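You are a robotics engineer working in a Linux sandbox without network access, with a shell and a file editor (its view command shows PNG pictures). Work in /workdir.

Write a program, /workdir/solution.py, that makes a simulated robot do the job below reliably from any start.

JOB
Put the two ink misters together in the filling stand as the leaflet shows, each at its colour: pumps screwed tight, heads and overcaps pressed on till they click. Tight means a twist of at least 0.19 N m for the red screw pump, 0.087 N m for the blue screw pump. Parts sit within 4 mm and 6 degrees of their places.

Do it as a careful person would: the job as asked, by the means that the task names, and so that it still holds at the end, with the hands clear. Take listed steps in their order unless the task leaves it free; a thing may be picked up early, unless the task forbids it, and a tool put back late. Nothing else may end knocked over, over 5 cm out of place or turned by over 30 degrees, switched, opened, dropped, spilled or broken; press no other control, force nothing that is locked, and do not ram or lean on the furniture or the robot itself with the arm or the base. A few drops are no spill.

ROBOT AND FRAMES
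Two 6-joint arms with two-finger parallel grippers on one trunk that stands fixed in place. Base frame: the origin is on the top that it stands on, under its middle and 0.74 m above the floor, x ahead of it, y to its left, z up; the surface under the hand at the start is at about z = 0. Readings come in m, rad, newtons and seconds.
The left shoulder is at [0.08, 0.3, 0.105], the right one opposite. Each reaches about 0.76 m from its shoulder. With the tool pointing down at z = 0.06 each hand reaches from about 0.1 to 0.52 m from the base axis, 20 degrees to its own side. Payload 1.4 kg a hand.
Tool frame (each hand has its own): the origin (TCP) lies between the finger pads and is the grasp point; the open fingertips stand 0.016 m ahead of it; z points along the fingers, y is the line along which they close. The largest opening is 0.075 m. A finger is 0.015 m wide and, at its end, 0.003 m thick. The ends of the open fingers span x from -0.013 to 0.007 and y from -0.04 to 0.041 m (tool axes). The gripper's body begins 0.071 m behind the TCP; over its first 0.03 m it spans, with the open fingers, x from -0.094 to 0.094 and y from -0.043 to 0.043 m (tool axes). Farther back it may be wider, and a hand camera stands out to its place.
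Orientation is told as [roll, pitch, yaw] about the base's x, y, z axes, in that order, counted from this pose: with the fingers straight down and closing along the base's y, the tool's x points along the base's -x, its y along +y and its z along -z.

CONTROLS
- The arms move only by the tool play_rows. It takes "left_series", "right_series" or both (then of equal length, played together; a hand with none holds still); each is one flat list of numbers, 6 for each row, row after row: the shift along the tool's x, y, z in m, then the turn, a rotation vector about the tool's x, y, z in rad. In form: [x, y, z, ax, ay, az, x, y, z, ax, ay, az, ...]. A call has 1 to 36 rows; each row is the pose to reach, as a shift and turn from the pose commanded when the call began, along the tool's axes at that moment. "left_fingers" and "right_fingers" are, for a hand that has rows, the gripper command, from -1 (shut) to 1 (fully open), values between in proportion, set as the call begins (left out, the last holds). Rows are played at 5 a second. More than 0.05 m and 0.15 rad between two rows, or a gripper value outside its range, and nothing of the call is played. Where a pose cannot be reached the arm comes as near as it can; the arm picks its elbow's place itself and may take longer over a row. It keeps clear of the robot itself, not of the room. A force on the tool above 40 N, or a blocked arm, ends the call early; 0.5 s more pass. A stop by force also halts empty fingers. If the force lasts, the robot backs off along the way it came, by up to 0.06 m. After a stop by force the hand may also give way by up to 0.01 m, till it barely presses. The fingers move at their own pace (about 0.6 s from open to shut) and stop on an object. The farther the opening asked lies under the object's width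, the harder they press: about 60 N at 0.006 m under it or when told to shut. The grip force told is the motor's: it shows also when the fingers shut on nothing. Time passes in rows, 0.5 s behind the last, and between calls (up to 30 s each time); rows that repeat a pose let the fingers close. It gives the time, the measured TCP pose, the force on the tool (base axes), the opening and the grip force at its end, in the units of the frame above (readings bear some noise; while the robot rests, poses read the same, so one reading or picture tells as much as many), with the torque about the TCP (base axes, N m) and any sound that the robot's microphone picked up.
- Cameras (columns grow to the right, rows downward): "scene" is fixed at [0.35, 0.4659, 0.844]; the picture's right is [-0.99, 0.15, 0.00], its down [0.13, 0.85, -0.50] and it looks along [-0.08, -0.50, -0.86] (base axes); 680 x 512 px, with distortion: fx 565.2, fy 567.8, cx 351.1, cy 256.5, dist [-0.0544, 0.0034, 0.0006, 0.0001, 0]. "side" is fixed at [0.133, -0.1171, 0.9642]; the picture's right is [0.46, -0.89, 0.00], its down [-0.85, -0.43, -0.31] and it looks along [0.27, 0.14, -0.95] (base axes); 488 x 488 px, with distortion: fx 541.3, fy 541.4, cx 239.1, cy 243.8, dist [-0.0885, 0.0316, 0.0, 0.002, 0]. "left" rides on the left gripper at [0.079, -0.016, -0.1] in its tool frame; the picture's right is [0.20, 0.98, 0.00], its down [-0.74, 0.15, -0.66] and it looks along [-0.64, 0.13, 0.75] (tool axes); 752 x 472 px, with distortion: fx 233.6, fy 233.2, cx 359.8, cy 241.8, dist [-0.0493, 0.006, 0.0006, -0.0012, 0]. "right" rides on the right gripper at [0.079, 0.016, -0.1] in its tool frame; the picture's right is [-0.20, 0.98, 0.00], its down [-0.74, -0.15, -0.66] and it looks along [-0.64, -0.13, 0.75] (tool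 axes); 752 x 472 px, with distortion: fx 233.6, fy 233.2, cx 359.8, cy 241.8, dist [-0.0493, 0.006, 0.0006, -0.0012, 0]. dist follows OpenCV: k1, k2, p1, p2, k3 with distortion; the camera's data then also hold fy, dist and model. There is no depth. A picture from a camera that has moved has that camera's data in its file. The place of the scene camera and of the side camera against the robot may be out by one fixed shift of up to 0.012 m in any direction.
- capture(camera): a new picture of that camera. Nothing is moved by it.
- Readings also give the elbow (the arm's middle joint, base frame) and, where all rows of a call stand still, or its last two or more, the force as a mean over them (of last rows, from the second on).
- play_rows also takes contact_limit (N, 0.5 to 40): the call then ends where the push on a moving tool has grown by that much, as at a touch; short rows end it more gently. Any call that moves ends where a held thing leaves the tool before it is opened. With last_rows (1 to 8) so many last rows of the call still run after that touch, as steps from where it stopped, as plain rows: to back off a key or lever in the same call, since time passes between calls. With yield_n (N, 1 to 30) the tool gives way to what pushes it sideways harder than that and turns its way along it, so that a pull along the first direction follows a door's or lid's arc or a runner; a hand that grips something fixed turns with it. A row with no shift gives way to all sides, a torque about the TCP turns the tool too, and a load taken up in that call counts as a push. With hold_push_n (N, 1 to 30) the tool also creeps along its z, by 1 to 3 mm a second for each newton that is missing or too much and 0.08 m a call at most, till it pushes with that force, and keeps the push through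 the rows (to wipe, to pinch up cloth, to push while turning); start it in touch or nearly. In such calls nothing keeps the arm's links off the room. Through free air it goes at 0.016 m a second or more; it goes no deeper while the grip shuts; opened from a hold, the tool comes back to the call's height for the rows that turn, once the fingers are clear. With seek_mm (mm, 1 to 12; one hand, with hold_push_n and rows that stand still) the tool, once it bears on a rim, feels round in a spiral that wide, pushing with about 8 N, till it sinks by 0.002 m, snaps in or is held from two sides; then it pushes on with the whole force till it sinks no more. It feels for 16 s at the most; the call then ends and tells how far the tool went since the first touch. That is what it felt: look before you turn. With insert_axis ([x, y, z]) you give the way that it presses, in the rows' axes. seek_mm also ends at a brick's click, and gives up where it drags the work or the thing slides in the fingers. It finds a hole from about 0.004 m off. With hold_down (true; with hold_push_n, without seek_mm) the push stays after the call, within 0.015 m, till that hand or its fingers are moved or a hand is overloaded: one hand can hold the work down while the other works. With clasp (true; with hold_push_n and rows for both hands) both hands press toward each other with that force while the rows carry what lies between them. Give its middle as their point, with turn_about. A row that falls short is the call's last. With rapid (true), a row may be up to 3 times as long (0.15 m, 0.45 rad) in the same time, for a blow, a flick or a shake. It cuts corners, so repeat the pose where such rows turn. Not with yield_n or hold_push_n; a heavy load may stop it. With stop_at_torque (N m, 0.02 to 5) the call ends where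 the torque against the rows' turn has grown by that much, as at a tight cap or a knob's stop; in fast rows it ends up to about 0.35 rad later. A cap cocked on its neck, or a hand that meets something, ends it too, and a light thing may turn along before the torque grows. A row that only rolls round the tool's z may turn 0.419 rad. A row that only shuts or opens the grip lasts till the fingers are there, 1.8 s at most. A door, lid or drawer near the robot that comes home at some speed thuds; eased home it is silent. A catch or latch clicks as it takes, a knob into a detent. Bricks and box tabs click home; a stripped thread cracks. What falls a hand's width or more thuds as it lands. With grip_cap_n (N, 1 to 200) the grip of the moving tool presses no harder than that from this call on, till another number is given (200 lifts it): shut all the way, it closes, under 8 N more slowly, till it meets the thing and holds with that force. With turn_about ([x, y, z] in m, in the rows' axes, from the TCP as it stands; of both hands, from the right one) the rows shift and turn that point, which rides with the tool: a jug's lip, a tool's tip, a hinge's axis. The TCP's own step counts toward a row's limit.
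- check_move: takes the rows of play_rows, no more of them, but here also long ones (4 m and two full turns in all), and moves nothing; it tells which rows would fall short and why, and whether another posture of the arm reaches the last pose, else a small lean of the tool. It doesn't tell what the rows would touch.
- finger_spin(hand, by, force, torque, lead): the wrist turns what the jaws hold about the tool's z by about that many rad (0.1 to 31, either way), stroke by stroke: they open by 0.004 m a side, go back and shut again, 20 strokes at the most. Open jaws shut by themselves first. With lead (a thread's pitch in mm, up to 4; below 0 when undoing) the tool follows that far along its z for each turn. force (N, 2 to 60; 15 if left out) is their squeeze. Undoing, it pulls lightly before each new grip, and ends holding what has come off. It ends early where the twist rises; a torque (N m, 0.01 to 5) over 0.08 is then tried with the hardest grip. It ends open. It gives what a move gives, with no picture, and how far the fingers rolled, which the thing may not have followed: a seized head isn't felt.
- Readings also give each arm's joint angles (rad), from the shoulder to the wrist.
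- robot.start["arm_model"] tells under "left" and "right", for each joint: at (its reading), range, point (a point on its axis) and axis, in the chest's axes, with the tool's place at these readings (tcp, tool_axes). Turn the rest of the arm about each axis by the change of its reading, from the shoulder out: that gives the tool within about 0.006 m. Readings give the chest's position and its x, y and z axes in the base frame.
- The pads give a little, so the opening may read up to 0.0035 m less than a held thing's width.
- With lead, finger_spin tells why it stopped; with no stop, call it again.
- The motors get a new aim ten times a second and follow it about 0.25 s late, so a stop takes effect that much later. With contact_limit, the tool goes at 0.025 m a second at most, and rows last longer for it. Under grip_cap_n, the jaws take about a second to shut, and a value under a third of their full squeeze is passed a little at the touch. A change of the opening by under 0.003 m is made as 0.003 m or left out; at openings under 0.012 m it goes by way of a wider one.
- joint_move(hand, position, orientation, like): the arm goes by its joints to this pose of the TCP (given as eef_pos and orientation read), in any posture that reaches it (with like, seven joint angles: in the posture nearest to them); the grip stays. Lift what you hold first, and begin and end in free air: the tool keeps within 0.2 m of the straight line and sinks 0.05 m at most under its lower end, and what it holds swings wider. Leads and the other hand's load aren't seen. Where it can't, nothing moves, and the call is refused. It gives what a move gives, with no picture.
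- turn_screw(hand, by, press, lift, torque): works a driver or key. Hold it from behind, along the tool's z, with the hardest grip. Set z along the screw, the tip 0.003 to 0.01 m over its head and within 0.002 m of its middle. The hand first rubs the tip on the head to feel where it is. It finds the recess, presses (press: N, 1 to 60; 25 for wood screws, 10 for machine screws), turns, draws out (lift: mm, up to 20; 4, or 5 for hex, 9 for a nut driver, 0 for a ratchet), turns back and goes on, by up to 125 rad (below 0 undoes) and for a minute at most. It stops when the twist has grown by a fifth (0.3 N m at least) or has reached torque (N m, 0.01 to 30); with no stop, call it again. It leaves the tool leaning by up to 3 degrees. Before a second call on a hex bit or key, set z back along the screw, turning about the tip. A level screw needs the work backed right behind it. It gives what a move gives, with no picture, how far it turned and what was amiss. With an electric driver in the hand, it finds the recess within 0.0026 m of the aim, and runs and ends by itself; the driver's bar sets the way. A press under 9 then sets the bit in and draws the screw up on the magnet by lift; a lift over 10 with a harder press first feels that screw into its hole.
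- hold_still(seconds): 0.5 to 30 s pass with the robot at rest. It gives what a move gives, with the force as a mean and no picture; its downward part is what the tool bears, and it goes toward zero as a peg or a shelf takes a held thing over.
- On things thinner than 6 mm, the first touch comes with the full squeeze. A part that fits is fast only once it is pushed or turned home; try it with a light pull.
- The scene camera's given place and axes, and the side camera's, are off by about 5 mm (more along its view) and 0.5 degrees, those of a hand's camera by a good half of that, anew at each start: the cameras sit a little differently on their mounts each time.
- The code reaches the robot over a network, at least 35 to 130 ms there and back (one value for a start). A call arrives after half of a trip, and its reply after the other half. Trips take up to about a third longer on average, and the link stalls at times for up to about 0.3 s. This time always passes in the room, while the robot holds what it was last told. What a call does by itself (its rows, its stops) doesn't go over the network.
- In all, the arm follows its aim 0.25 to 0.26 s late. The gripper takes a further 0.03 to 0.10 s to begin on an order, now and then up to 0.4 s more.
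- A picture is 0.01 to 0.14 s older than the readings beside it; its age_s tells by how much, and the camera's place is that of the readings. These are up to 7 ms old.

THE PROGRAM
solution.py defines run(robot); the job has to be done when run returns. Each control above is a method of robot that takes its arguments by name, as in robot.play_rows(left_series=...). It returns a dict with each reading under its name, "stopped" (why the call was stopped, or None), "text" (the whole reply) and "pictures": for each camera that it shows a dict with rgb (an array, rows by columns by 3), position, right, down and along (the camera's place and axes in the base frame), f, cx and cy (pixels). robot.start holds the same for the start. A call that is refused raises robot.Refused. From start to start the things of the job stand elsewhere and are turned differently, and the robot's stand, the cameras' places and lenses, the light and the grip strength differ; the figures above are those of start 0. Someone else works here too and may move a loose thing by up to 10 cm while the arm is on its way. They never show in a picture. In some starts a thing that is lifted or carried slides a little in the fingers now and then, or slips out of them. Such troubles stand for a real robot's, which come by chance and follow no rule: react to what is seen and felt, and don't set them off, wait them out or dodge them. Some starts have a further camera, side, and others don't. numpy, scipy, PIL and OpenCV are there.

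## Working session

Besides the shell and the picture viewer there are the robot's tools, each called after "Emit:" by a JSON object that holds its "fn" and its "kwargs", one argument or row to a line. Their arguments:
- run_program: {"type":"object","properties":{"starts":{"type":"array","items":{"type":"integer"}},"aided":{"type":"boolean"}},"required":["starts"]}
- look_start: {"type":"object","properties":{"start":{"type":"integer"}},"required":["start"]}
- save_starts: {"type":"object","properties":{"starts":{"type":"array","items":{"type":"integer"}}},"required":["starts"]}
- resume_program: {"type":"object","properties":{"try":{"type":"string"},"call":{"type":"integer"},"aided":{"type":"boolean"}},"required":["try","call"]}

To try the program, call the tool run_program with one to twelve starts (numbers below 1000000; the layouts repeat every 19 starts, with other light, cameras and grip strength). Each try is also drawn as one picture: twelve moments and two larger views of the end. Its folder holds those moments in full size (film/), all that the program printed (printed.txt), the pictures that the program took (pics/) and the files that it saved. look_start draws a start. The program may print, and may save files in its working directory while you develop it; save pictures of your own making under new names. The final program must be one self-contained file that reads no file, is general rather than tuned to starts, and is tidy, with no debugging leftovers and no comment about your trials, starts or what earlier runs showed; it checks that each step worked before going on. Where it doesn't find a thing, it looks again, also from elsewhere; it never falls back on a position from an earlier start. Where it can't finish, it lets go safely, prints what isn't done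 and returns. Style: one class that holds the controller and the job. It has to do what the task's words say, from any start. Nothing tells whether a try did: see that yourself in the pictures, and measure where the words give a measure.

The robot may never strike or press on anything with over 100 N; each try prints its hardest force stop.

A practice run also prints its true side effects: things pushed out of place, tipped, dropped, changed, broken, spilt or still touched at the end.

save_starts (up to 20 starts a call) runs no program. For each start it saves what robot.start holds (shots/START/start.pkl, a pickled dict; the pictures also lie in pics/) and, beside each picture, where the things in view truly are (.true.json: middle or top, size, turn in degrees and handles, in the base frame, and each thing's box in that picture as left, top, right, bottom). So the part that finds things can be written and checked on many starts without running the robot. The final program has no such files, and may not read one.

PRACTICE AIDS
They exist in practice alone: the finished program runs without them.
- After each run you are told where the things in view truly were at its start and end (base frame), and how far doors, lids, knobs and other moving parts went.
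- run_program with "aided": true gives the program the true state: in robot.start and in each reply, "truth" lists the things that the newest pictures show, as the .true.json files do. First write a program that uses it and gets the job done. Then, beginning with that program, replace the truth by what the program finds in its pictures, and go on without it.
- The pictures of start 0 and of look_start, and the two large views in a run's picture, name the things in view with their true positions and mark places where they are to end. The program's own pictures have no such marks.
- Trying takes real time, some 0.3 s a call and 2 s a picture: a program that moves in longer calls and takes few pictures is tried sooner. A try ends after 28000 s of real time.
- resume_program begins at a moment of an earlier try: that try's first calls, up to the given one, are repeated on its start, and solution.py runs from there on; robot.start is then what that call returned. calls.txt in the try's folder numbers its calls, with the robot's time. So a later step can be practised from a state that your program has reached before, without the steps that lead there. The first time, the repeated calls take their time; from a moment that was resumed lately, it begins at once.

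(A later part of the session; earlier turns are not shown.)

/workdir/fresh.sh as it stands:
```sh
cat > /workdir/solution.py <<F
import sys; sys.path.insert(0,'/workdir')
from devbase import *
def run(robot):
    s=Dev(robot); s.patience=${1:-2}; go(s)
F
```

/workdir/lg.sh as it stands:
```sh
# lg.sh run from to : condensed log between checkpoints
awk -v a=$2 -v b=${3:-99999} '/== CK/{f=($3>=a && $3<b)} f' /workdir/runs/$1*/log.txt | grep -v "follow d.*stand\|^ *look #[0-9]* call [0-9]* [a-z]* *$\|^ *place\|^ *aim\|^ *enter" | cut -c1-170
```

View /workdir/runs/087_start71/film.png

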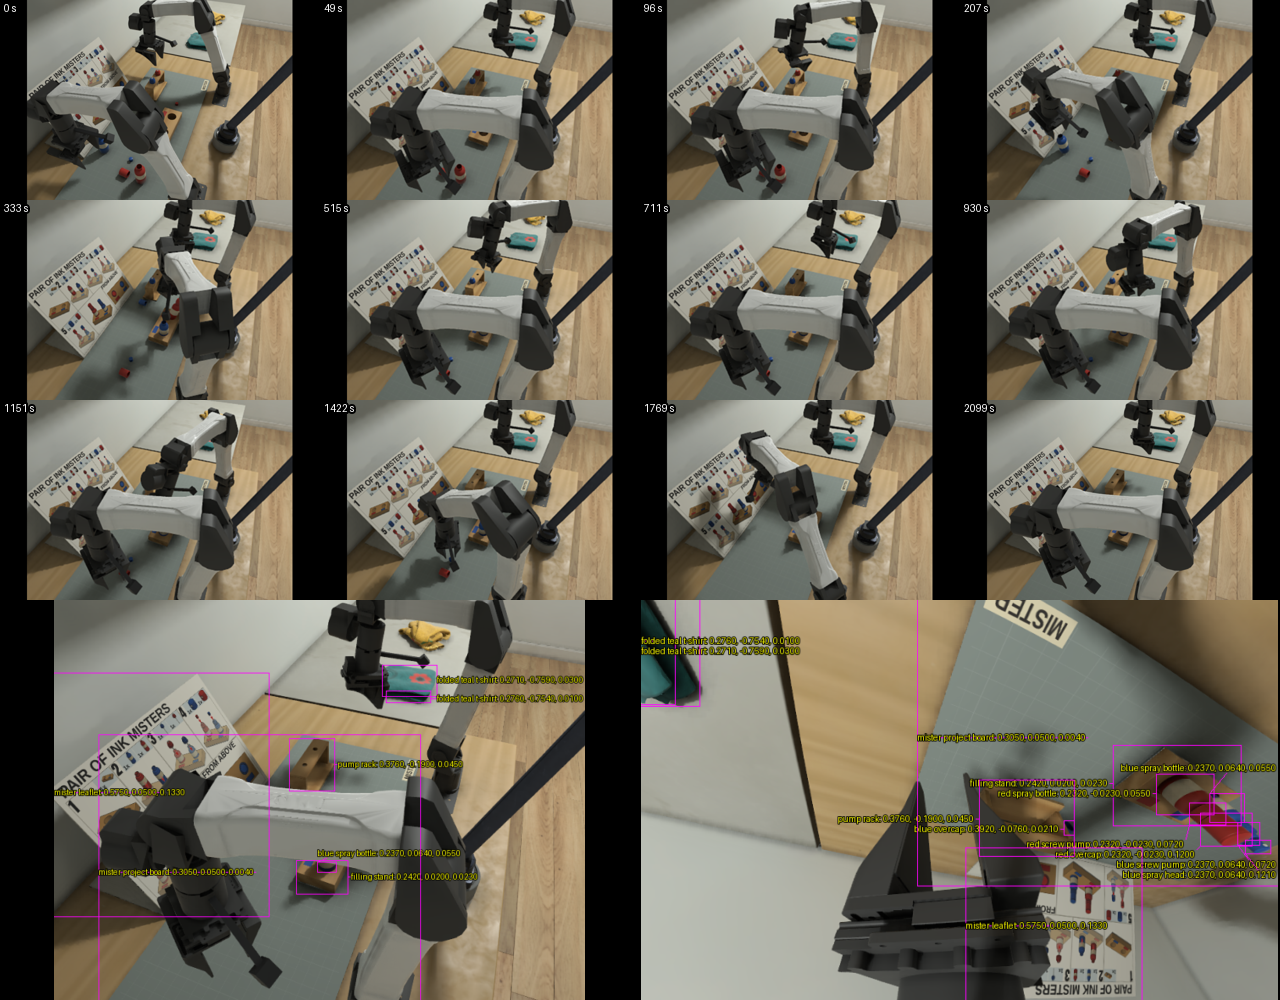

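```bash
cd /workdir && cat src/45_planning.py; cat src/30_shapes.py
```

```text
# ---------------------------------------------------------------- grips and free space

def surface(pieces, spacing):
    """Points spread over the pieces' corners, edges and faces."""
    clouds = []
    for piece in pieces:
        n = int(2 * piece.radius / spacing) + 1
        weights = np.array(sorted(((i, j, n - i - j) for i in range(n + 1) for j in range(n + 1 - i)), key=min)) / n
        points = np.einsum("wk,tkc->wtc", weights, piece.points[ConvexHull(piece.points).simplices]).reshape(-1, 3)
        clouds += [piece.points, points[np.unique(np.round(points / spacing), axis=0, return_index=True)[1]]]
    return np.vstack(clouds)


FINGER_CLOUD = np.vstack([surface(SHAPES["finger"][:1], 0.006), surface(SHAPES["finger"][1:], 0.02)])
HAND_CLOUD = surface(SHAPES["hand"], 0.022)
SPINS = about(2, np.radians(np.arange(0, 360, 10)))
FINGERTIP, CORNER = np.array([0.004, 0.0, 0.016]), np.array([0.007, 0.0, 0.016])


def margins(arm, q, opening, things, load):
    """The free space (m) round an arm in each posture, less an allowance that grows away from the fingertips."""
    p, r, joints, _ = true_chain(arm, q)
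    finger = FINGER_CLOUD + np.reshape(opening, (-1, 1, 1)) * [0, 0.5, 0] + np.zeros((len(q), 1, 1))
    rest = np.vstack([HAND_CLOUD, load]) + np.zeros((len(q), 1, 1))
    cloud = np.concatenate([rest, finger, finger * [1, -1, 1]], 1)
    points = cloud @ inverse(r) + p[:, None]
    gaps = clearance(things, points + 0.0025 * UP) - 0.04 * np.linalg.norm((cloud - FINGERTIP)[..., ::2], axis=-1)
    forearm = joints[:, 2:3] + (joints[:, 3:4] - joints[:, 2:3]) * np.linspace(0.2, 1, 7)[:, None]
    links = clearance(things, np.concatenate([forearm, joints[:, 4:]], 1), 0.08) - 0.045
    upper, body = joints[:, 2:3] - joints[:, 1:2], points[:, :len(HAND_CLOUD)] - joints[:, 1:2]
    nearest = np.clip((body * upper).sum(-1, keepdims=True) / (upper ** 2).sum(-1, keepdims=True), 0, 1) * upper
    return np.concatenate([gaps, links, np.linalg.norm(body - nearest, axis=-1) - 0.045], 1).min(1)


def rate(arm, p, r, opening, lift, things, load=np.zeros((0, 3)), wanted=True):
    """Joint angles for tool poses, and their worth (about 1 at best, below 0.25 useless): room in the joints and
    round the hand, on the way down from lift above."""
    shape = r.shape[:-2]
    p, r = np.broadcast_to(p, shape + (3,)).reshape(-1, 3), r.reshape(-1, 3, 3)
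    opening = np.broadcast_to(opening, shape).ravel()
    q, room, space = np.zeros((2, len(p), 6)), np.full(len(p), -1.0), np.full(len(p), 0.03)
    k = np.flatnonzero(np.ravel(wanted) & (r[:, 2, 2] < -0.12) & (np.linalg.norm(p - arm.points[1], axis=1) < 0.75))
    if len(k):
        q[:, k], rooms = solve_joints(arm, p[k] + np.array([0, lift])[:, None, None] * UP, r[k])
        room[k] = np.where(np.abs(q[0, k] - q[1, k]).max(1) < 1, rooms.min(0), -1)
    for part in (0, 0.25, 0.6, 1) if lift else (0,):
        k = np.flatnonzero((room > 0.05) & (space > 0.002))
        if len(k):
            between = q[0, k] + (q[1, k] - q[0, k]) * part
            space[k] = np.minimum(space[k], margins(arm, between, opening[k], things, load))
    worth = np.minimum(np.minimum(space / 0.008, room / 0.2), 1)
    worth = np.where(worth > 0.25, worth + 0.1 * np.minimum(space / 0.02, 1) + 0.1 * np.minimum(room / 0.6, 1), 0)
    return q[0].reshape(shape + (6,)), worth.reshape(shape)


def grip_styles(kind):
    """Tool poses on a part, in its frame: from the side at every pitch, and for the small parts also by their two ends
    and off the middle of the pads."""
    part = PARTS[kind]
    small = kind in SMALL
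    pitches = np.radians(np.arange(-170, 181, 10))
    r = np.concatenate([hand_pose(0 * pitches, pitches), about(0, [-np.pi / 2, np.pi / 2][:2 * small]) @ DOWN])
    by_ends = np.arange(len(r)) >= len(pitches)
    p = np.where(by_ends, part.length / 2, part.height)[:, None] * UP - r[..., 2] * part.depth
    awkward = np.r_[0.2 * np.abs(pitches - 0.3), [0.2] * 2 * small]
    shifts = (0, -0.003, 0.003) if kind == "head" else (0,)
    return Record(p=np.vstack([p + shift * r[..., 0] for shift in shifts]), r=np.vstack([r] * len(shifts)),
                  width=np.tile(np.where(by_ends, part.length, part.width), len(shifts)),
                  awkward=np.concatenate([awkward + 100 * abs(shift) for shift in shifts]))


def rate_grips(arm, thing, styles, things, limit):
    """For each style of grip, its best turn about the part's axis: worth (up to limit), tool pose and opening."""
    frames = thing.r @ SPINS
    p, r = thing.t + apply(frames, styles.p[:, None]), frames @ styles.r[:, None]
    rows, skew = np.arange(len(p)), np.abs(r[..., 2, 1])
    best = Record(worth=np.zeros(len(p)), p=p[:, 0], r=r[:, 0], opening=styles.width)
    for gap, share in ((0.008, 1.2), (0.004, 0.66)):
        opening, most = styles.width + 2 * gap, np.minimum(limit, share)
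        worth = rate(arm, p, r, opening[:, None], PARTS[thing.kind].lift, things,
                     wanted=(skew < 0.37) & (best.worth < most)[:, None])[1] * (1 - 0.5 * skew)
        k = worth.argmax(1)
        found = Record(worth=np.minimum(worth[rows, k], most), p=p[rows, k], r=r[rows, k], opening=opening)
        better = found.worth > best.worth
        for key, values in vars(found).items():
            values[~better] = vars(best)[key][~better]
        best = found
    return best


def raised(arm, q, z):
    """A posture with the tool lifted to z, leaning outward as far as the wrist needs it."""
    p, r = true_chain(arm, q)[:2]
    if p[2] >= z:
        return q
    outward = unit((p - arm.points[0]) * [1, 1, 0])
    leans = turn(np.cross(outward, UP) * np.arange(0, 1.01, 0.1)[:, None])
    postures, room = solve_joints(arm, np.r_[p[:2], z], leans @ r, np.tile(q, (len(leans), 1)))
    return postures[(room > 0.04).argmax()] if (room > 0.04).any() else None


def spaced(arm, stations, step):
    """Postures along a way through joint stations, the tool at most step (m) and a matching turn apart."""
    blend = np.linspace(0, 1, 11)[1:, None]
    dense = np.vstack([stations[0]] + [a + (b - a) * blend for a, b in zip(stations, stations[1:])])
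    p, r = chain(arm, dense)[:2]
    lengths = np.maximum(np.linalg.norm(np.diff(p, axis=0), axis=1) / step,
                         np.linalg.norm(turn_of(r[1:] @ inverse(r[:-1])), axis=1) / min(0.12, 6 * step))
    marks = np.r_[0, np.cumsum(lengths + 1e-9)]
    wanted = np.linspace(0, marks[-1], int(marks[-1]) + 2)[1:]
    return np.stack([np.interp(wanted, marks, dense[:, i]) for i in range(6)], 1)


def route(arm, start, goal, opening, things, load):
    """Joint stations of a free way, up, across and down, or None."""
    ends = true_chain(arm, np.array([start, goal]))[0]
    at_ends = np.minimum(margins(arm, np.array([start, goal]), opening, things, load), 0.018)
    best, best_spare = None, -0.012
    for detour, z in product((False, True), (0.14, 0.17, 0.2, 0.23, 0.26, 0.3)):
        tops = [raised(arm, q, z) for q in (start, goal)]
        if any(q is None for q in tops):
            continue
        middle = [(tops[0] + tops[1]) / 2 + [0, -0.25, 0, 0, 0, 0]] * detour
        stations = np.array([start, tops[0], *middle, tops[1], goal])
        way = spaced(arm, stations, 0.012)
        away = np.linalg.norm(true_chain(arm, way)[0][:, None] - ends, axis=-1)
        needed = np.minimum((at_ends + 0.1 * away).min(1), 0.018) - 0.002
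        spare = (margins(arm, way, opening, things, load) - needed).min()
        if spare > best_spare and ((way > arm.limits[:, 0]) & (way < arm.limits[:, 1])).all():
            best, best_spare = stations, spare
        if best_spare >= 0:
            break
    return best


# ---------------------------------------------------------------- shapes (given in mm)

def convex(points, tint=None, edged=None):
    points = np.asarray(points, float) / 1000
    hull, centre = ConvexHull(points), (points.min(0) + points.max(0)) / 2
    return Record(points=points, planes=np.unique(hull.equations.round(7), axis=0), centre=centre, tint=tint,
                  radius=np.linalg.norm(points - centre, axis=1).max(), girth=np.sqrt(hull.area / 4 / np.pi),
                  edged=bool(tint) if edged is None else edged)


def lathe(tint, *profile, x=0, edged=None):
    angles = np.arange(24) * np.pi / 12
    return convex([(x + r * np.cos(a), r * np.sin(a), h) for h, r in profile for a in angles], tint, edged)


def block(tint, xs, ys, zs):
    return convex([(x, y, z) for x in xs for y in ys for z in zs], tint)


def finger(*sections):
    """A piece of a finger from sections of (z, far edge, thickness); its pad is the plane y = 0."""
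    return convex([(x, y, z) for z, far, thick in sections for x in (7, far) for y in (0, thick)])


SHAPES = {
    "bottle": [lathe("ink", (0, 17), (33.4, 17), edged=False), lathe(None, (33.4, 17.1), (57.3, 17.1), edged=True),
               lathe("ink", (57.3, 17), (67, 17), (70, 15.8), (74, 10)), lathe("ink", (74, 9.7), (86, 9.7))],
    "pump": [lathe("ink", (0.3, 13.5), (13.5, 13.5)), lathe("ink", (13.5, 9.5), (21.5, 9.5)),
             lathe(None, (21.5, 4), (30, 2)), lathe(None, (-63, 2), (0, 4))],
    "head": [lathe("ink", (0.4, 7.2), (11, 7.2), (13.4, 6.6))],
    "cap": [lathe("ink", (0, 12.4), (1, 12.8), (29.6, 12.8), (30.8, 12))],
    "stand": [block("wood", (-85, 85), (-40, 40), (4.3, 30)), block("red", (-63, -27), (-35, -19), (30, 30.5)),
              block("blue", (27, 63), (-35, -19), (30, 30.5))],
    "rack": [block(None, (-75, 75), (-35, 35), (0, 6)), block(None, (-75, 75), (-20, 20), (68, 74)),
             block(None, (-75, -67), (-20, 20), (6, 68)), block(None, (67, 75), (-20, 20), (6, 68))],
    "board": [block(None, (-170, 170), (-420, 420), (0, 8))],
    "leaflet": [convex([(x, y, z) for x, z in ((172, 0), (313, 265), (600, 265), (600, 0)) for y in (-900, 900)])],
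    "table": [block(None, (-300, 900), (-900, 900), (-90, 0)), lathe(None, (0, 60), (900, 60))],
    "base": [lathe(None, (0, 60), (150, 60))],
    "finger": [finger((16, -7, 3), (0, -20, 8), (-20, -42, 16), (-40, -62, 28)),
               finger((-40, -62, 28), (-55, -94, 38), (-70, -94, 38))],
    "hand": [block(None, (-94, 7), (-45, 45), (-93, -66)), lathe(None, (-190, 31), (-93, 31), x=-44),
             block(None, (-15, 80), (-22, 22), (-128, -112)), block(None, (82, 100), (-32, 32), (-135, -101))],
}
# How a thing can rest: the tilt of its axis, the height of its origin, and how many turns about the vertical to try.
RESTS = {"bottle": ((0, 0, 1), (np.pi / 2, 0.017, 16)), "pump": ((0, 0, 1), (np.pi / 2, 0.0135, 12)),
         "head": ((0, 0, 1), (np.pi / 2, 0.007, 5)), "cap": ((0, 0, 1), (np.pi / 2, 0.013, 5)), "stand": ((0, 0, 60),)}
FINGER_SIDES = (np.eye(3), np.diag([1.0, -1.0, 1.0]))


def make_thing(kind, colour=None, t=None, r=np.eye(3)):
    """missed is the number of the view from which on its place is unknown; facing tells that its ends are told apart;
    joined, that it is counted as a piece of its bottle; tried lists the grips and pushes that didn't do."""
    return Record(kind=kind, colour=colour, pieces=SHAPES[kind], t=t, r=r, missed=1 if t is None else None, since=0,
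                  facing=kind not in SMALL, clicked=False, seated=False, joined=False, tried=[], put_off=0)


def moved(thing, t, r):
    return Record(**{**vars(thing), "t": t, "r": r})


def plumb(thing):
    return thing.r[2, 2] > 0.996


def aslant(thing):
    return 0.05 < abs(thing.r[2, 2]) < 0.9


def lowest(thing):
    return min((piece.points @ thing.r[2]).min() for piece in thing.pieces) + thing.t[2]


def laid(thing, spot, r):
    """The thing on a spot of the board."""
    return moved(thing, np.r_[spot[:2], MAT_Z - lowest(moved(thing, np.zeros(3), r))], r)


def relative(thing, p, r):
    """A thing's pose in the frame of what carries it."""
    return Record(thing=thing, t=(thing.t - p) @ r, r=r.T @ thing.r)


def carried(held, p, r):
    """Where a thing is when what carries it has this pose."""
    return moved(held.thing, p + r @ held.t, r @ held.r)


def gripper_things(p, r, opening):
    return [make_thing("hand", None, p, r)] + [make_thing("finger", None, p + r @ side[1] * opening / 2, r @ side)
                                               for side in FINGER_SIDES]


def mount(view, arm):
    """Notes in a view the pose of the tool that carries its camera, and the gripper that hides a part of it."""
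    r = view.r @ (turn(arm.errors[33:]) @ view.shot.mount_r).T
    view.tool = view.t - r @ (view.shot.mount_t + arm.errors[30:33]), r
    view.gripper = gripper_things(*view.tool, view.opening)


def square_in_fingers(held):
    """The shut pads set a part's axis along them or square to them."""
    axis, size = held.r[:, 2], PARTS[held.thing.kind]
    by_ends = abs(axis[1]) > 0.7
    wanted = unit(axis * ([0, 1, 0] if by_ends else [1, 0, 1]))
    pivot = (size.length / 2 if by_ends else size.height) * UP
    middle = held.t + held.r @ pivot
    held.r = turn(np.cross(axis, wanted)) @ held.r
    held.t = middle - held.r @ pivot


def name_of(thing):
    return f"{thing.colour} {thing.kind}" if thing.colour else thing.kind


def middle_of(thing):
    return thing.t + thing.r @ np.mean([piece.centre for piece in thing.pieces if piece.edged], 0)


def tint_of(thing, piece):
    return thing.colour if piece.tint == "ink" else piece.tint


def cast(things, origin, directions):
    """For each line of sight: how far it runs, and the piece and the tint that it meets."""
    depth = np.full(len(directions), np.inf)
    pieces, tints = np.zeros(len(directions), int), np.full(len(directions), "", "U4")
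    for thing in things:
        o, d = (origin - thing.t) @ thing.r, directions @ thing.r
        for piece in thing.pieces:
            way = piece.centre - o
            near = np.flatnonzero(way @ way - np.maximum(d @ way, 0) ** 2 < piece.radius ** 2)
            if len(near):
                rate = d[near] @ piece.planes[:, :3].T
                reach = -(piece.planes @ np.r_[o, 1]) / np.where(np.abs(rate) < 1e-9, 1e-9, rate)
                enter = np.where(rate < 0, reach, 0).max(1)
                hit = (enter < np.minimum(np.where(rate >= 0, reach, 9).min(1), depth[near])) & (enter > 0)
                near = near[hit]
                depth[near], pieces[near], tints[near] = enter[hit], id(piece), tint_of(thing, piece) or ""
    return Record(depths=depth, pieces=pieces, tints=tints)


def clearance(things, points, enough=0.03):
    """How far (at least) each point is from the things, up to enough."""
    flat = points.reshape(-1, 3)
    gaps = np.full(len(flat), enough)
    for thing in things:
        corners = np.vstack([piece.points for piece in thing.pieces]) @ thing.r.T + thing.t
        near = np.flatnonzero(((flat > corners.min(0) - enough) & (flat < corners.max(0) + enough)).all(1))
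        local = (flat[near] - thing.t) @ thing.r
        for piece in thing.pieces:
            close = ((local > piece.points.min(0) - enough) & (local < piece.points.max(0) + enough)).all(1)
            gap = (local[close] @ piece.planes[:, :3].T + piece.planes[:, 3]).max(1)
            gaps[near[close]] = np.minimum(gaps[near[close]], gap)
    return gaps.reshape(points.shape[:-1])
```

```bash
cd /workdir && sh lg.sh 086_start1002 380 | cut -c1-150 | grep -v "follow d.*bottle" | head -70; sh lg.sh 073_start52 400 | cut -c1-150 | grep -v "follow d.*bottle" | grep -n "blue\|!!" | head -40; grep -l "no room" runs/*/log.txt
```

```text
== CK 389 t=964 real 807 blue cap
tell_ends blue_cap
== CK 389 t=964 real 807 blue cap
pick blue_cap
 grip 390 right 0.047 p [ 265.4 -372.   163.4] l4 F [0.8 0.4 0.5] Mz -0.02 op 47.3 g0
 fly 391 left . p [272.  349.9 167.1] l4 F [0.8 0.  1.6] Mz 0.0 op 49.7 g0
 fly 392 right . p [394.8 -81.9  84. ] l1 F [-0.1  0.9  1.3] Mz -0.04 op 47.3 g0
 follow d [0.8 2.6 0. ] sup 0.87 blue cap [381.8 -81.8  21. ] t90.0 TRUE [395.5 -98.2  20. ] t90 y84
 glide 394 err [-1.   0.8  0. ] p [396.1 -82.3  58. ] l0 F [-0.2  0.6  0.5] Mz -0.01 op 47.3 g0
 look #105 call 397 right UNGAUGED 
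 follow d [ 0.3 -0.3 -0. ] sup 0.87 blue cap [382.1 -82.1  21. ] t90.0 TRUE [395.5 -98.2  20. ] t90 y84
 glide 398 err [-0.5  1.5  1.3] p [397.  -82.   30.3] l0 F [ 0.3 -0.2  0.7] Mz -0.03 op 47.3 g0
 follow d [-0.3  0.5  0. ] sup 0.84 blue cap [381.8 -81.5  21. ] t90.0 TRUE [395.5 -98.2  20. ] t90 y84
 grip 400 right 0 12 p [396.3 -82.5  27.1] l0 F [0.  0.  2.3] Mz -0.01 op 30.8 g8
 look #107 call 401 right UNGAUGED 
 glide 402 err [ 0.9 -0.3 -1.2] p [397.2 -82.9  72.8] l0 F [-1.3 -0.5 -0.7] Mz 0.0 op 30.8 g8
== CK 402 t=1004 real 837 blue cap
put
 set_aside
  fly 403 right . p [ 259.9 -169.9   79. ] l10 F [0.9 0.8 0.9] Mz 0.07 op 30.8 g8
  hold SLID [-1.   0.4 -0.4] [-0.1 -0.1  0.1] sup 0.76 /46 blue cap [ 261.5 -154.9   73.5] t90.9 TRUE [ 247.7 -167.9   73.3] t91 y-7
  glide 405 err [ 0.   1.7 -1.1] p [ 261.2 -171.6   45.7] l10 F [-0.4  0.6  1.8] Mz -0.05 op 30.8 g8
  hold sup 0.76 /46 blue cap [ 263.2 -158.7   41.6] t90.0 TRUE [ 247.6 -174.6   41. ] t90 y3
  glide 409 err [-2.9 -1.3  0.3] p [ 258.2 -175.3   26.5] l9 F [ 0.  -0.1  4.9] Mz -0.01 op 30.8 g8
  release
   grip 410 right 0.039 p [ 260.3 -174.8   24.4] l9 F [0.3 0.9 2.5] Mz 0.04 op 38.9 g0
   glide 411 err [0.8 0.3 1.7] p [ 261.1 -174.5   73.6] l10 F [ 0.3  0.6 -0.6] Mz 0.0 op 38.9 g0
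== CK 411 t=1035 real 872 blue cap
look_at [ 259.9 -175.2   21.2]
 fly 412 right . p [ 245.7 -228.2  145. ] l33 F [1.  1.7 1.1] Mz -0.08 op 38.9 g0
 look #110 call 413 right  ['blue cap']
look_at [ 262.7 -175.8   21. ]
 fly 414 right . p [ 262.3 -365.3  162.6] l4 F [-1.2  0.6 -1. ] Mz 0.06 op 38.9 g0
 fly 415 left . p [ 264.1 -113.4  146.7] l34 F [-0.5  2.7 -2.1] Mz 0.02 op 49.7 g0
found blue cap [ 262.5 -190.7   21. ] t90.0 TRUE [ 247.6 -175.5   20. ] t90 y-1
tell_ends blue_cap
== CK 416 t=1047 real 880 blue cap
pick blue_cap
 grip 417 right 0.0415 p [ 261.8 -366.1  163.6] l4 F [-1.   0.8 -1. ] Mz 0.01 op 41.8 g0
 fly 418 left . p [271.4 350.1 167.1] l5 F [1.1 0.  1.5] Mz 0.02 op 49.7 g0
 fly 419 right . p [ 264.6 -183.1   78.2] l19 F [-0.2 -0.9  0.6] Mz 0.0 op 41.8 g0
 follow d [ 0.  -0.8 -0. ] sup 0.84 blue cap [ 263.  -160.5   21. ] t90.0 TRUE [ 247.6 -175.5   20. ] t90 y-1
 glide 421 err [-0.1 -1.1 -2.4] p [ 263.1 -181.2   55.8] l20 F [ 0.6 -0.1  0.7] Mz 0.0 op 41.8 g0
 follow d [-0.1  0.2 -0. ] sup 0.87 blue cap [ 263.  -160.3   21. ] t90.0 TRUE [ 247.6 -175.5   20. ] t90 y-1
 glide 424 err [-1.7 -0.2 -0.7] p [ 260.8 -180.5   27.8] l20 F [ 0.1 -0.7  0.8] Mz -0.05 op 41.8 g0
 follow d [ 0.1  0.3 -0. ] sup 0.84 blue cap [ 263.1 -160.    21. ] t90.0 TRUE [ 247.6 -175.5   20. ] t90 y-1
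 glide 426 err [-1.2 -1.2 -2.6] p [ 261.8 -181.    25.9] l20 F [-1.3 -0.6 -0.6] Mz 0.02 op 41.8 g0
 follow d [ 0.2 -0.  -0. ] sup 0.83 blue cap [ 263.2 -160.    21. ] t90.0 TRUE [ 247.6 -175.5   20. ] t90 y-1
 glide 428 err [1.3 0.  2.4] p [ 263.8 -180.1   30.9] l20 F [1.5 0.5 0.3] Mz 0.03 op 41.8 g0
 follow d [-0.2 -0.1 -0. ] sup 0.81 blue cap [ 263.1 -160.1   21. ] t90.0 TRUE [ 247.6 -175.5   20. ] t90 y-1
 glide 430 err [-0.5 -0.7 -1.3] p [ 262.5 -180.6   27.4] l20 F [-1.5  0.3  0.1] Mz -0.05 op 41.8 g0
 follow d [ 0.1  0.1 -0. ] sup 0.82 blue cap [ 263.1 -160.    21. ] t90.0 TRUE [ 247.6 -175.5   20. ] t90 y-1
 grip 432 right 0 12 p [ 262.5 -180.6   27.4] l20 F [-1.5  1.4 -0.1] Mz 0.0 op 25.4 g9
 glide 434 err [-0.5 -0.7 -1.4] p [ 262.  -181.2   72.2] l20 F [ 0.1  0.4 -0.8] Mz 0.02 op 25.4 g8
== CK 434 t=1081 real 902 blue cap
put
 fly 435 right . p [234.6  51.3 177.1] l70 F [-0.6  0.   0.6] Mz 0.07 op 25.4 g8
   hold sup 0.68 /35 blue cap [240.4  54.8 156.9] t1.3 TRUE [241.4  54.3 157.5] t1 y-165
   glide 437 err [1.8 0.2 0.8] p [235.8  50.7 153.9] l71 F [ 0.3 -0.3  1.8] Mz 0.01 op 25.4 g8
   look #120 call 441 right UNGAUGED 
   hold sup 0.63 0.62 0.62 0.32 0.27 /36 blue cap [240.3  54.  132.9] t0.9 TRUE [240.4  53.3 133.5] t1 y-165
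  swing 442 right [16.8  0.1 13.5] 0.01286 p [234.9  51.3 142.3] l69 F [-0.3 -1.2  0.8] Mz -0.05 op 25.4 g8
   look #122 call 444 right UNGAUGED 
   hold sup 0.58 0.57 0.62 0.27 0.23 /36 blue cap [240.6  54.3 121.9] t0.9 TRUE [240.4  55.3 122.5] t1 y-165
   glide 445 err [-1.4  1.2  0.2] p [233.   52.7 137.5] l70 F [0.4 1.  0.7] Mz 0.03 op 25.4 g8
   look #123 call 449 right UNGAUGED 
   hold sup 0.53 0.57 0.60 0.37 0.32 /37 blue cap [240.5  55.2 116.3] t0.8 TRUE [240.4  55.3 117.5] t1 y-165
   look #124 call 453 right UNGAUGED 
   hold sup 0.58 0.59 0.58 0.37 0.32 /37 blue cap [238.7  55.  116.9] t0.9 TRUE [239.4  55.3 118.5] t1 y-165
  swing 454 right [16.9 -0.2 13.3] 0.01388 p [232.7  52.3 125.6] l69 F [ 0.6 -1.1  0.3] Mz 0.0 op 25.4 g8
1:== CK 412 t=1048 real 859 blue cap
2:tell_ends blue_cap
3:== CK 412 t=1048 real 859 blue cap
4:pick blue_cap
8: follow d [1.  2.4 0. ] sup 0.89 blue cap [381.9 -61.7  21. ] t90.0 TRUE [395.5 -78.1  20. ] t90 y84
10: follow d [0.  0.3 0. ] sup 0.89 blue cap [381.9 -61.4  21. ] t90.0 TRUE [395.5 -78.1  20. ] t90 y84
12: follow d [-0.1 -0.1 -0. ] sup 0.87 blue cap [381.8 -61.5  21. ] t90.0 TRUE [395.5 -78.1  20. ] t90 y84
14: follow d [-0.1  0.  -0. ] sup 0.84 blue cap [381.8 -61.5  21. ] t90.0 TRUE [395.5 -78.1  20. ] t90 y84
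17:== CK 427 t=1088 real 889 blue cap
21:  hold SLID [-0.3 -0.3 -0.9] [-0.   0.1  0.1] sup 0.90 /53 blue cap [304.2 176.7  79.4] t88.9 TRUE [321.5 192.7  78.7] t89 y-95
23:  hold sup 0.78 /52 blue cap [303.5 180.6  43.3] t90.1 TRUE [319.2 196.8  43. ] t90 y-90
28:== CK 437 t=1126 real 924 blue cap
31: look #119 call 439 right  ['blue cap']
35:found blue cap [334.4 182.6  21. ] t90.0 TRUE [320.4 198.8  20. ] t90 y-91
36:tell_ends blue_cap
37:== CK 442 t=1138 real 932 blue cap
38:pick blue_cap
41: follow d [ 0.7 -0.1  0. ] sup 0.92 blue cap [304.1 182.9  21. ] t90.0 TRUE [320.4 198.8  20. ] t90 y-91
43: follow d [ 0.  -0.1 -0. ] sup 0.92 blue cap [304.2 182.9  21. ] t90.0 TRUE [320.4 198.8  20. ] t90 y-91
45: follow d [ 0.  0. -0.] sup 0.71 blue cap [304.2 182.9  21. ] t90.0 TRUE [320.4 198.8  20. ] t90 y-91
47: follow d [-0.1  0.1 -0. ] sup 0.70 blue cap [304.1 183.   21. ] t90.0 TRUE [320.4 198.8  20. ] t90 y-91
50:== CK 456 t=1168 real 950 blue cap
53:   hold sup 0.32 0.34 0.37 0.26 0.30 /32 blue cap [245.4  77.4 148.5] t1.6 TRUE [246.3  76.8 149.5] t2 y106
55:   hold sup 0.33 0.31 0.31 0.23 0.18 /34 blue cap [238.3  77.3 136.1] t1.8 TRUE [238.3  76.8 136.5] t2 y106
56:   hold sup 0.31 0.29 0.30 0.24 0.25 /35 blue cap [238.4  77.2 131.3] t1.0 TRUE [238.2  76.  131.5] t1 y107
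57:   hold sup 0.30 0.31 0.30 0.30 0.21 /35 blue cap [239.3  73.9 134.5] t1.9 TRUE [239.3  73.8 135.5] t2 y106
58:   hold sup 0.32 0.32 0.25 0.21 0.24 /35 blue cap [240.1  75.5 133.6] t1.8 TRUE [240.3  74.8 134.5] t2 y106
60:   hold sup 0.28 0.33 0.35 0.30 0.29 /35 blue cap [241.1  75.5 119.2] t1.5 TRUE [242.3  73.8 119.5] t2 y106
61:   hold sup 0.34 0.32 0.29 0.27 0.27 /35 blue cap [239.9  77.7 117.3] t2.1 TRUE [240.3  76.8 117.5] t2 y106
62:   hold sup 0.33 0.33 0.28 0.24 0.32 /35 blue cap [238.8  77.1 116.8] t1.4 TRUE [239.2  76.  117.5] t1 y106
67: inspect sup 0.59/50 blue cap [239.2  77.3 105.1] t0.2 TRUE [239.2  76.3 105.5] t0 y106 
68:== CK 487 t=1291 real 1041 blue cap
69:press_home blue_cap
80: inspect sup 0.84/45 blue cap [239.4  75.7 104.7] t0.2 TRUE [240.2  75.3 104.5] t0 y106 
runs/032_start1/log.txt
runs/034_start4/log.txt
runs/044_start18/log.txt
runs/046_start26/log.txt
runs/056_start37/log.txt
runs/080_start1031/log.txt
```

```bash
cd /workdir && sh fresh.sh 6
```

```text
(no output)
```

Emit:
{"fn": "run_program", "kwargs": {
  "starts": [71],
  "aided": true
}}

```text
start 71: the program ran to its end; ended at 1152 s after 478 calls; force stops 0; side effects: none; picture: runs/088_start71/film.png
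truly, at the start (base frame, m): filling stand middle [0.242, 0.02, 0.023], turned 88.0 degrees; red spray bottle middle [0.243, 0.262, 0.051], turned 116.0 degrees; blue spray bottle middle [0.423, 0.203, 0.051], turned 156.0 degrees; red screw pump middle [0.375, -0.223, 0.066], turned -90.0 degrees; red spray head middle [0.244, -0.128, 0.015], turned 93.0 degrees; red overcap middle [0.304, 0.265, 0.021], turned -5.0 degrees; blue screw pump middle [0.375, -0.157, 0.066], turned -90.0 degrees; blue spray head middle [0.309, 0.207, 0.015], turned -62.0 degrees; blue overcap middle [0.392, -0.076, 0.021], turned -6.0 degrees; pump rack middle [0.375, -0.19, 0.045], turned -90.0 degrees; mister project board middle [0.305, 0.05, 0.004], turned -90.0 degrees; mister leaflet middle [0.575, 0.05, 0.133], turned -90.0 degrees
truly, at the end (base frame, m): filling stand middle [0.242, 0.02, 0.023], turned 88.0 degrees; red spray bottle middle [0.232, -0.024, 0.055], turned -154.0 degrees; blue spray bottle middle [0.236, 0.064, 0.055], turned -59.0 degrees; red screw pump middle [0.232, -0.024, 0.072], turned 138.0 degrees; red overcap middle [0.232, -0.024, 0.12], turned 139.0 degrees; blue screw pump middle [0.236, 0.064, 0.072], turned 135.0 degrees; blue overcap middle [0.236, 0.064, 0.12], turned 136.0 degrees; pump rack middle [0.375, -0.19, 0.045], turned -90.0 degrees; mister project board middle [0.305, 0.05, 0.004], turned -90.0 degrees; folded teal t-shirt middle [0.271, -0.759, 0.03], turned -89.0 degrees; folded teal t-shirt middle [0.276, -0.754, 0.01], turned -91.0 degrees; mister leaflet middle [0.575, 0.05, 0.133], turned -90.0 degrees
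Both misters are put together.
calls 478 t 1152
```

```bash
cd /workdir && cp cand_v87.py solution.py && grep -n "^found\|^!!\|^== CK" runs/088_start71/log.txt | cut -c1-140; awk '$4=="capture"&&p=="capture"{printf "%s(%ds) ",$1,$2} {p=$4}' runs/087_start71/calls.txt; grep joint_move runs/087_start71/calls.txt
```

```text
36:found stand [247.2  10.1   8. ] t0.0 TRUE [247.2  10.1   8. ] t0 y88
37:found red bottle [248.1 252.3   8. ] t0.0 TRUE [248.2 252.1   8. ] t0 y116
38:found blue bottle [427.9 193.2   8. ] t0.0 TRUE [428.2 193.1   8. ] t0 y156
39:found red pump [ 380.6 -232.8   82. ] t0.0 TRUE [ 380.2 -232.9   82.5] t0 y-90
40:found blue pump [ 380.2 -166.4   82. ] t0.0 TRUE [ 380.2 -166.9   82.5] t0 y-90
41:found red head [ 249.1 -137.8    8. ] t0.0 TRUE [ 249.2 -137.9    8.5] t0 y93
42:found blue head [314.2 196.8   8. ] t0.0 TRUE [314.2 197.1   8.5] t0 y-62
43:found red cap [293.6 256.5  21. ] t90.0 TRUE [293.7 256.5  21. ] t90 y-5
44:found blue cap [412.3 -86.8  21. ] t90.0 TRUE [381.8 -84.2  21. ] t90 y-6
45:== CK 38 t=49 real 56 red bottle
62:== CK 51 t=98 real 84 red bottle
86:== CK 66 t=135 real 115 red bottle
87:== CK 66 t=135 real 115 blue bottle
106:== CK 79 t=160 real 134 blue bottle
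130:== CK 93 t=189 real 163 blue bottle
131:== CK 93 t=189 real 163 red pump
148:== CK 107 t=228 real 189 red pump
183:== CK 125 t=263 real 222 red pump
247:== CK 188 t=429 real 343 blue pump
263:== CK 199 t=454 real 361 blue pump
298:== CK 219 t=501 real 402 blue pump
363:== CK 280 t=662 real 513 red head
365:== CK 280 t=662 real 513 red head
385:== CK 295 t=698 real 539 red head
411:== CK 309 t=722 real 560 red head
412:== CK 309 t=722 real 560 blue head
419:== CK 312 t=728 real 564 blue head
435:== CK 323 t=753 real 582 blue head
465:== CK 340 t=784 real 612 blue head
487:== CK 355 t=815 real 631 red cap
489:== CK 355 t=815 real 631 red cap
505:== CK 366 t=837 real 646 red cap
541:== CK 386 t=891 real 700 red cap
562:== CK 400 t=926 real 720 blue cap
564:== CK 400 t=926 real 720 blue cap
584:== CK 416 t=972 real 751 blue cap
598:== CK 424 t=997 real 775 blue cap
606:found blue cap [301.9 175.3  21. ] t90.0 TRUE [308.4 196.7  21. ] t90 y-60
608:== CK 429 t=1008 real 781 blue cap
624:== CK 440 t=1032 real 795 blue cap
664:== CK 464 t=1116 real 862 blue cap
149(302s) 575(1135s) 734(1528s) 3 3.5 s joint_move
5 6.7 s joint_move
```

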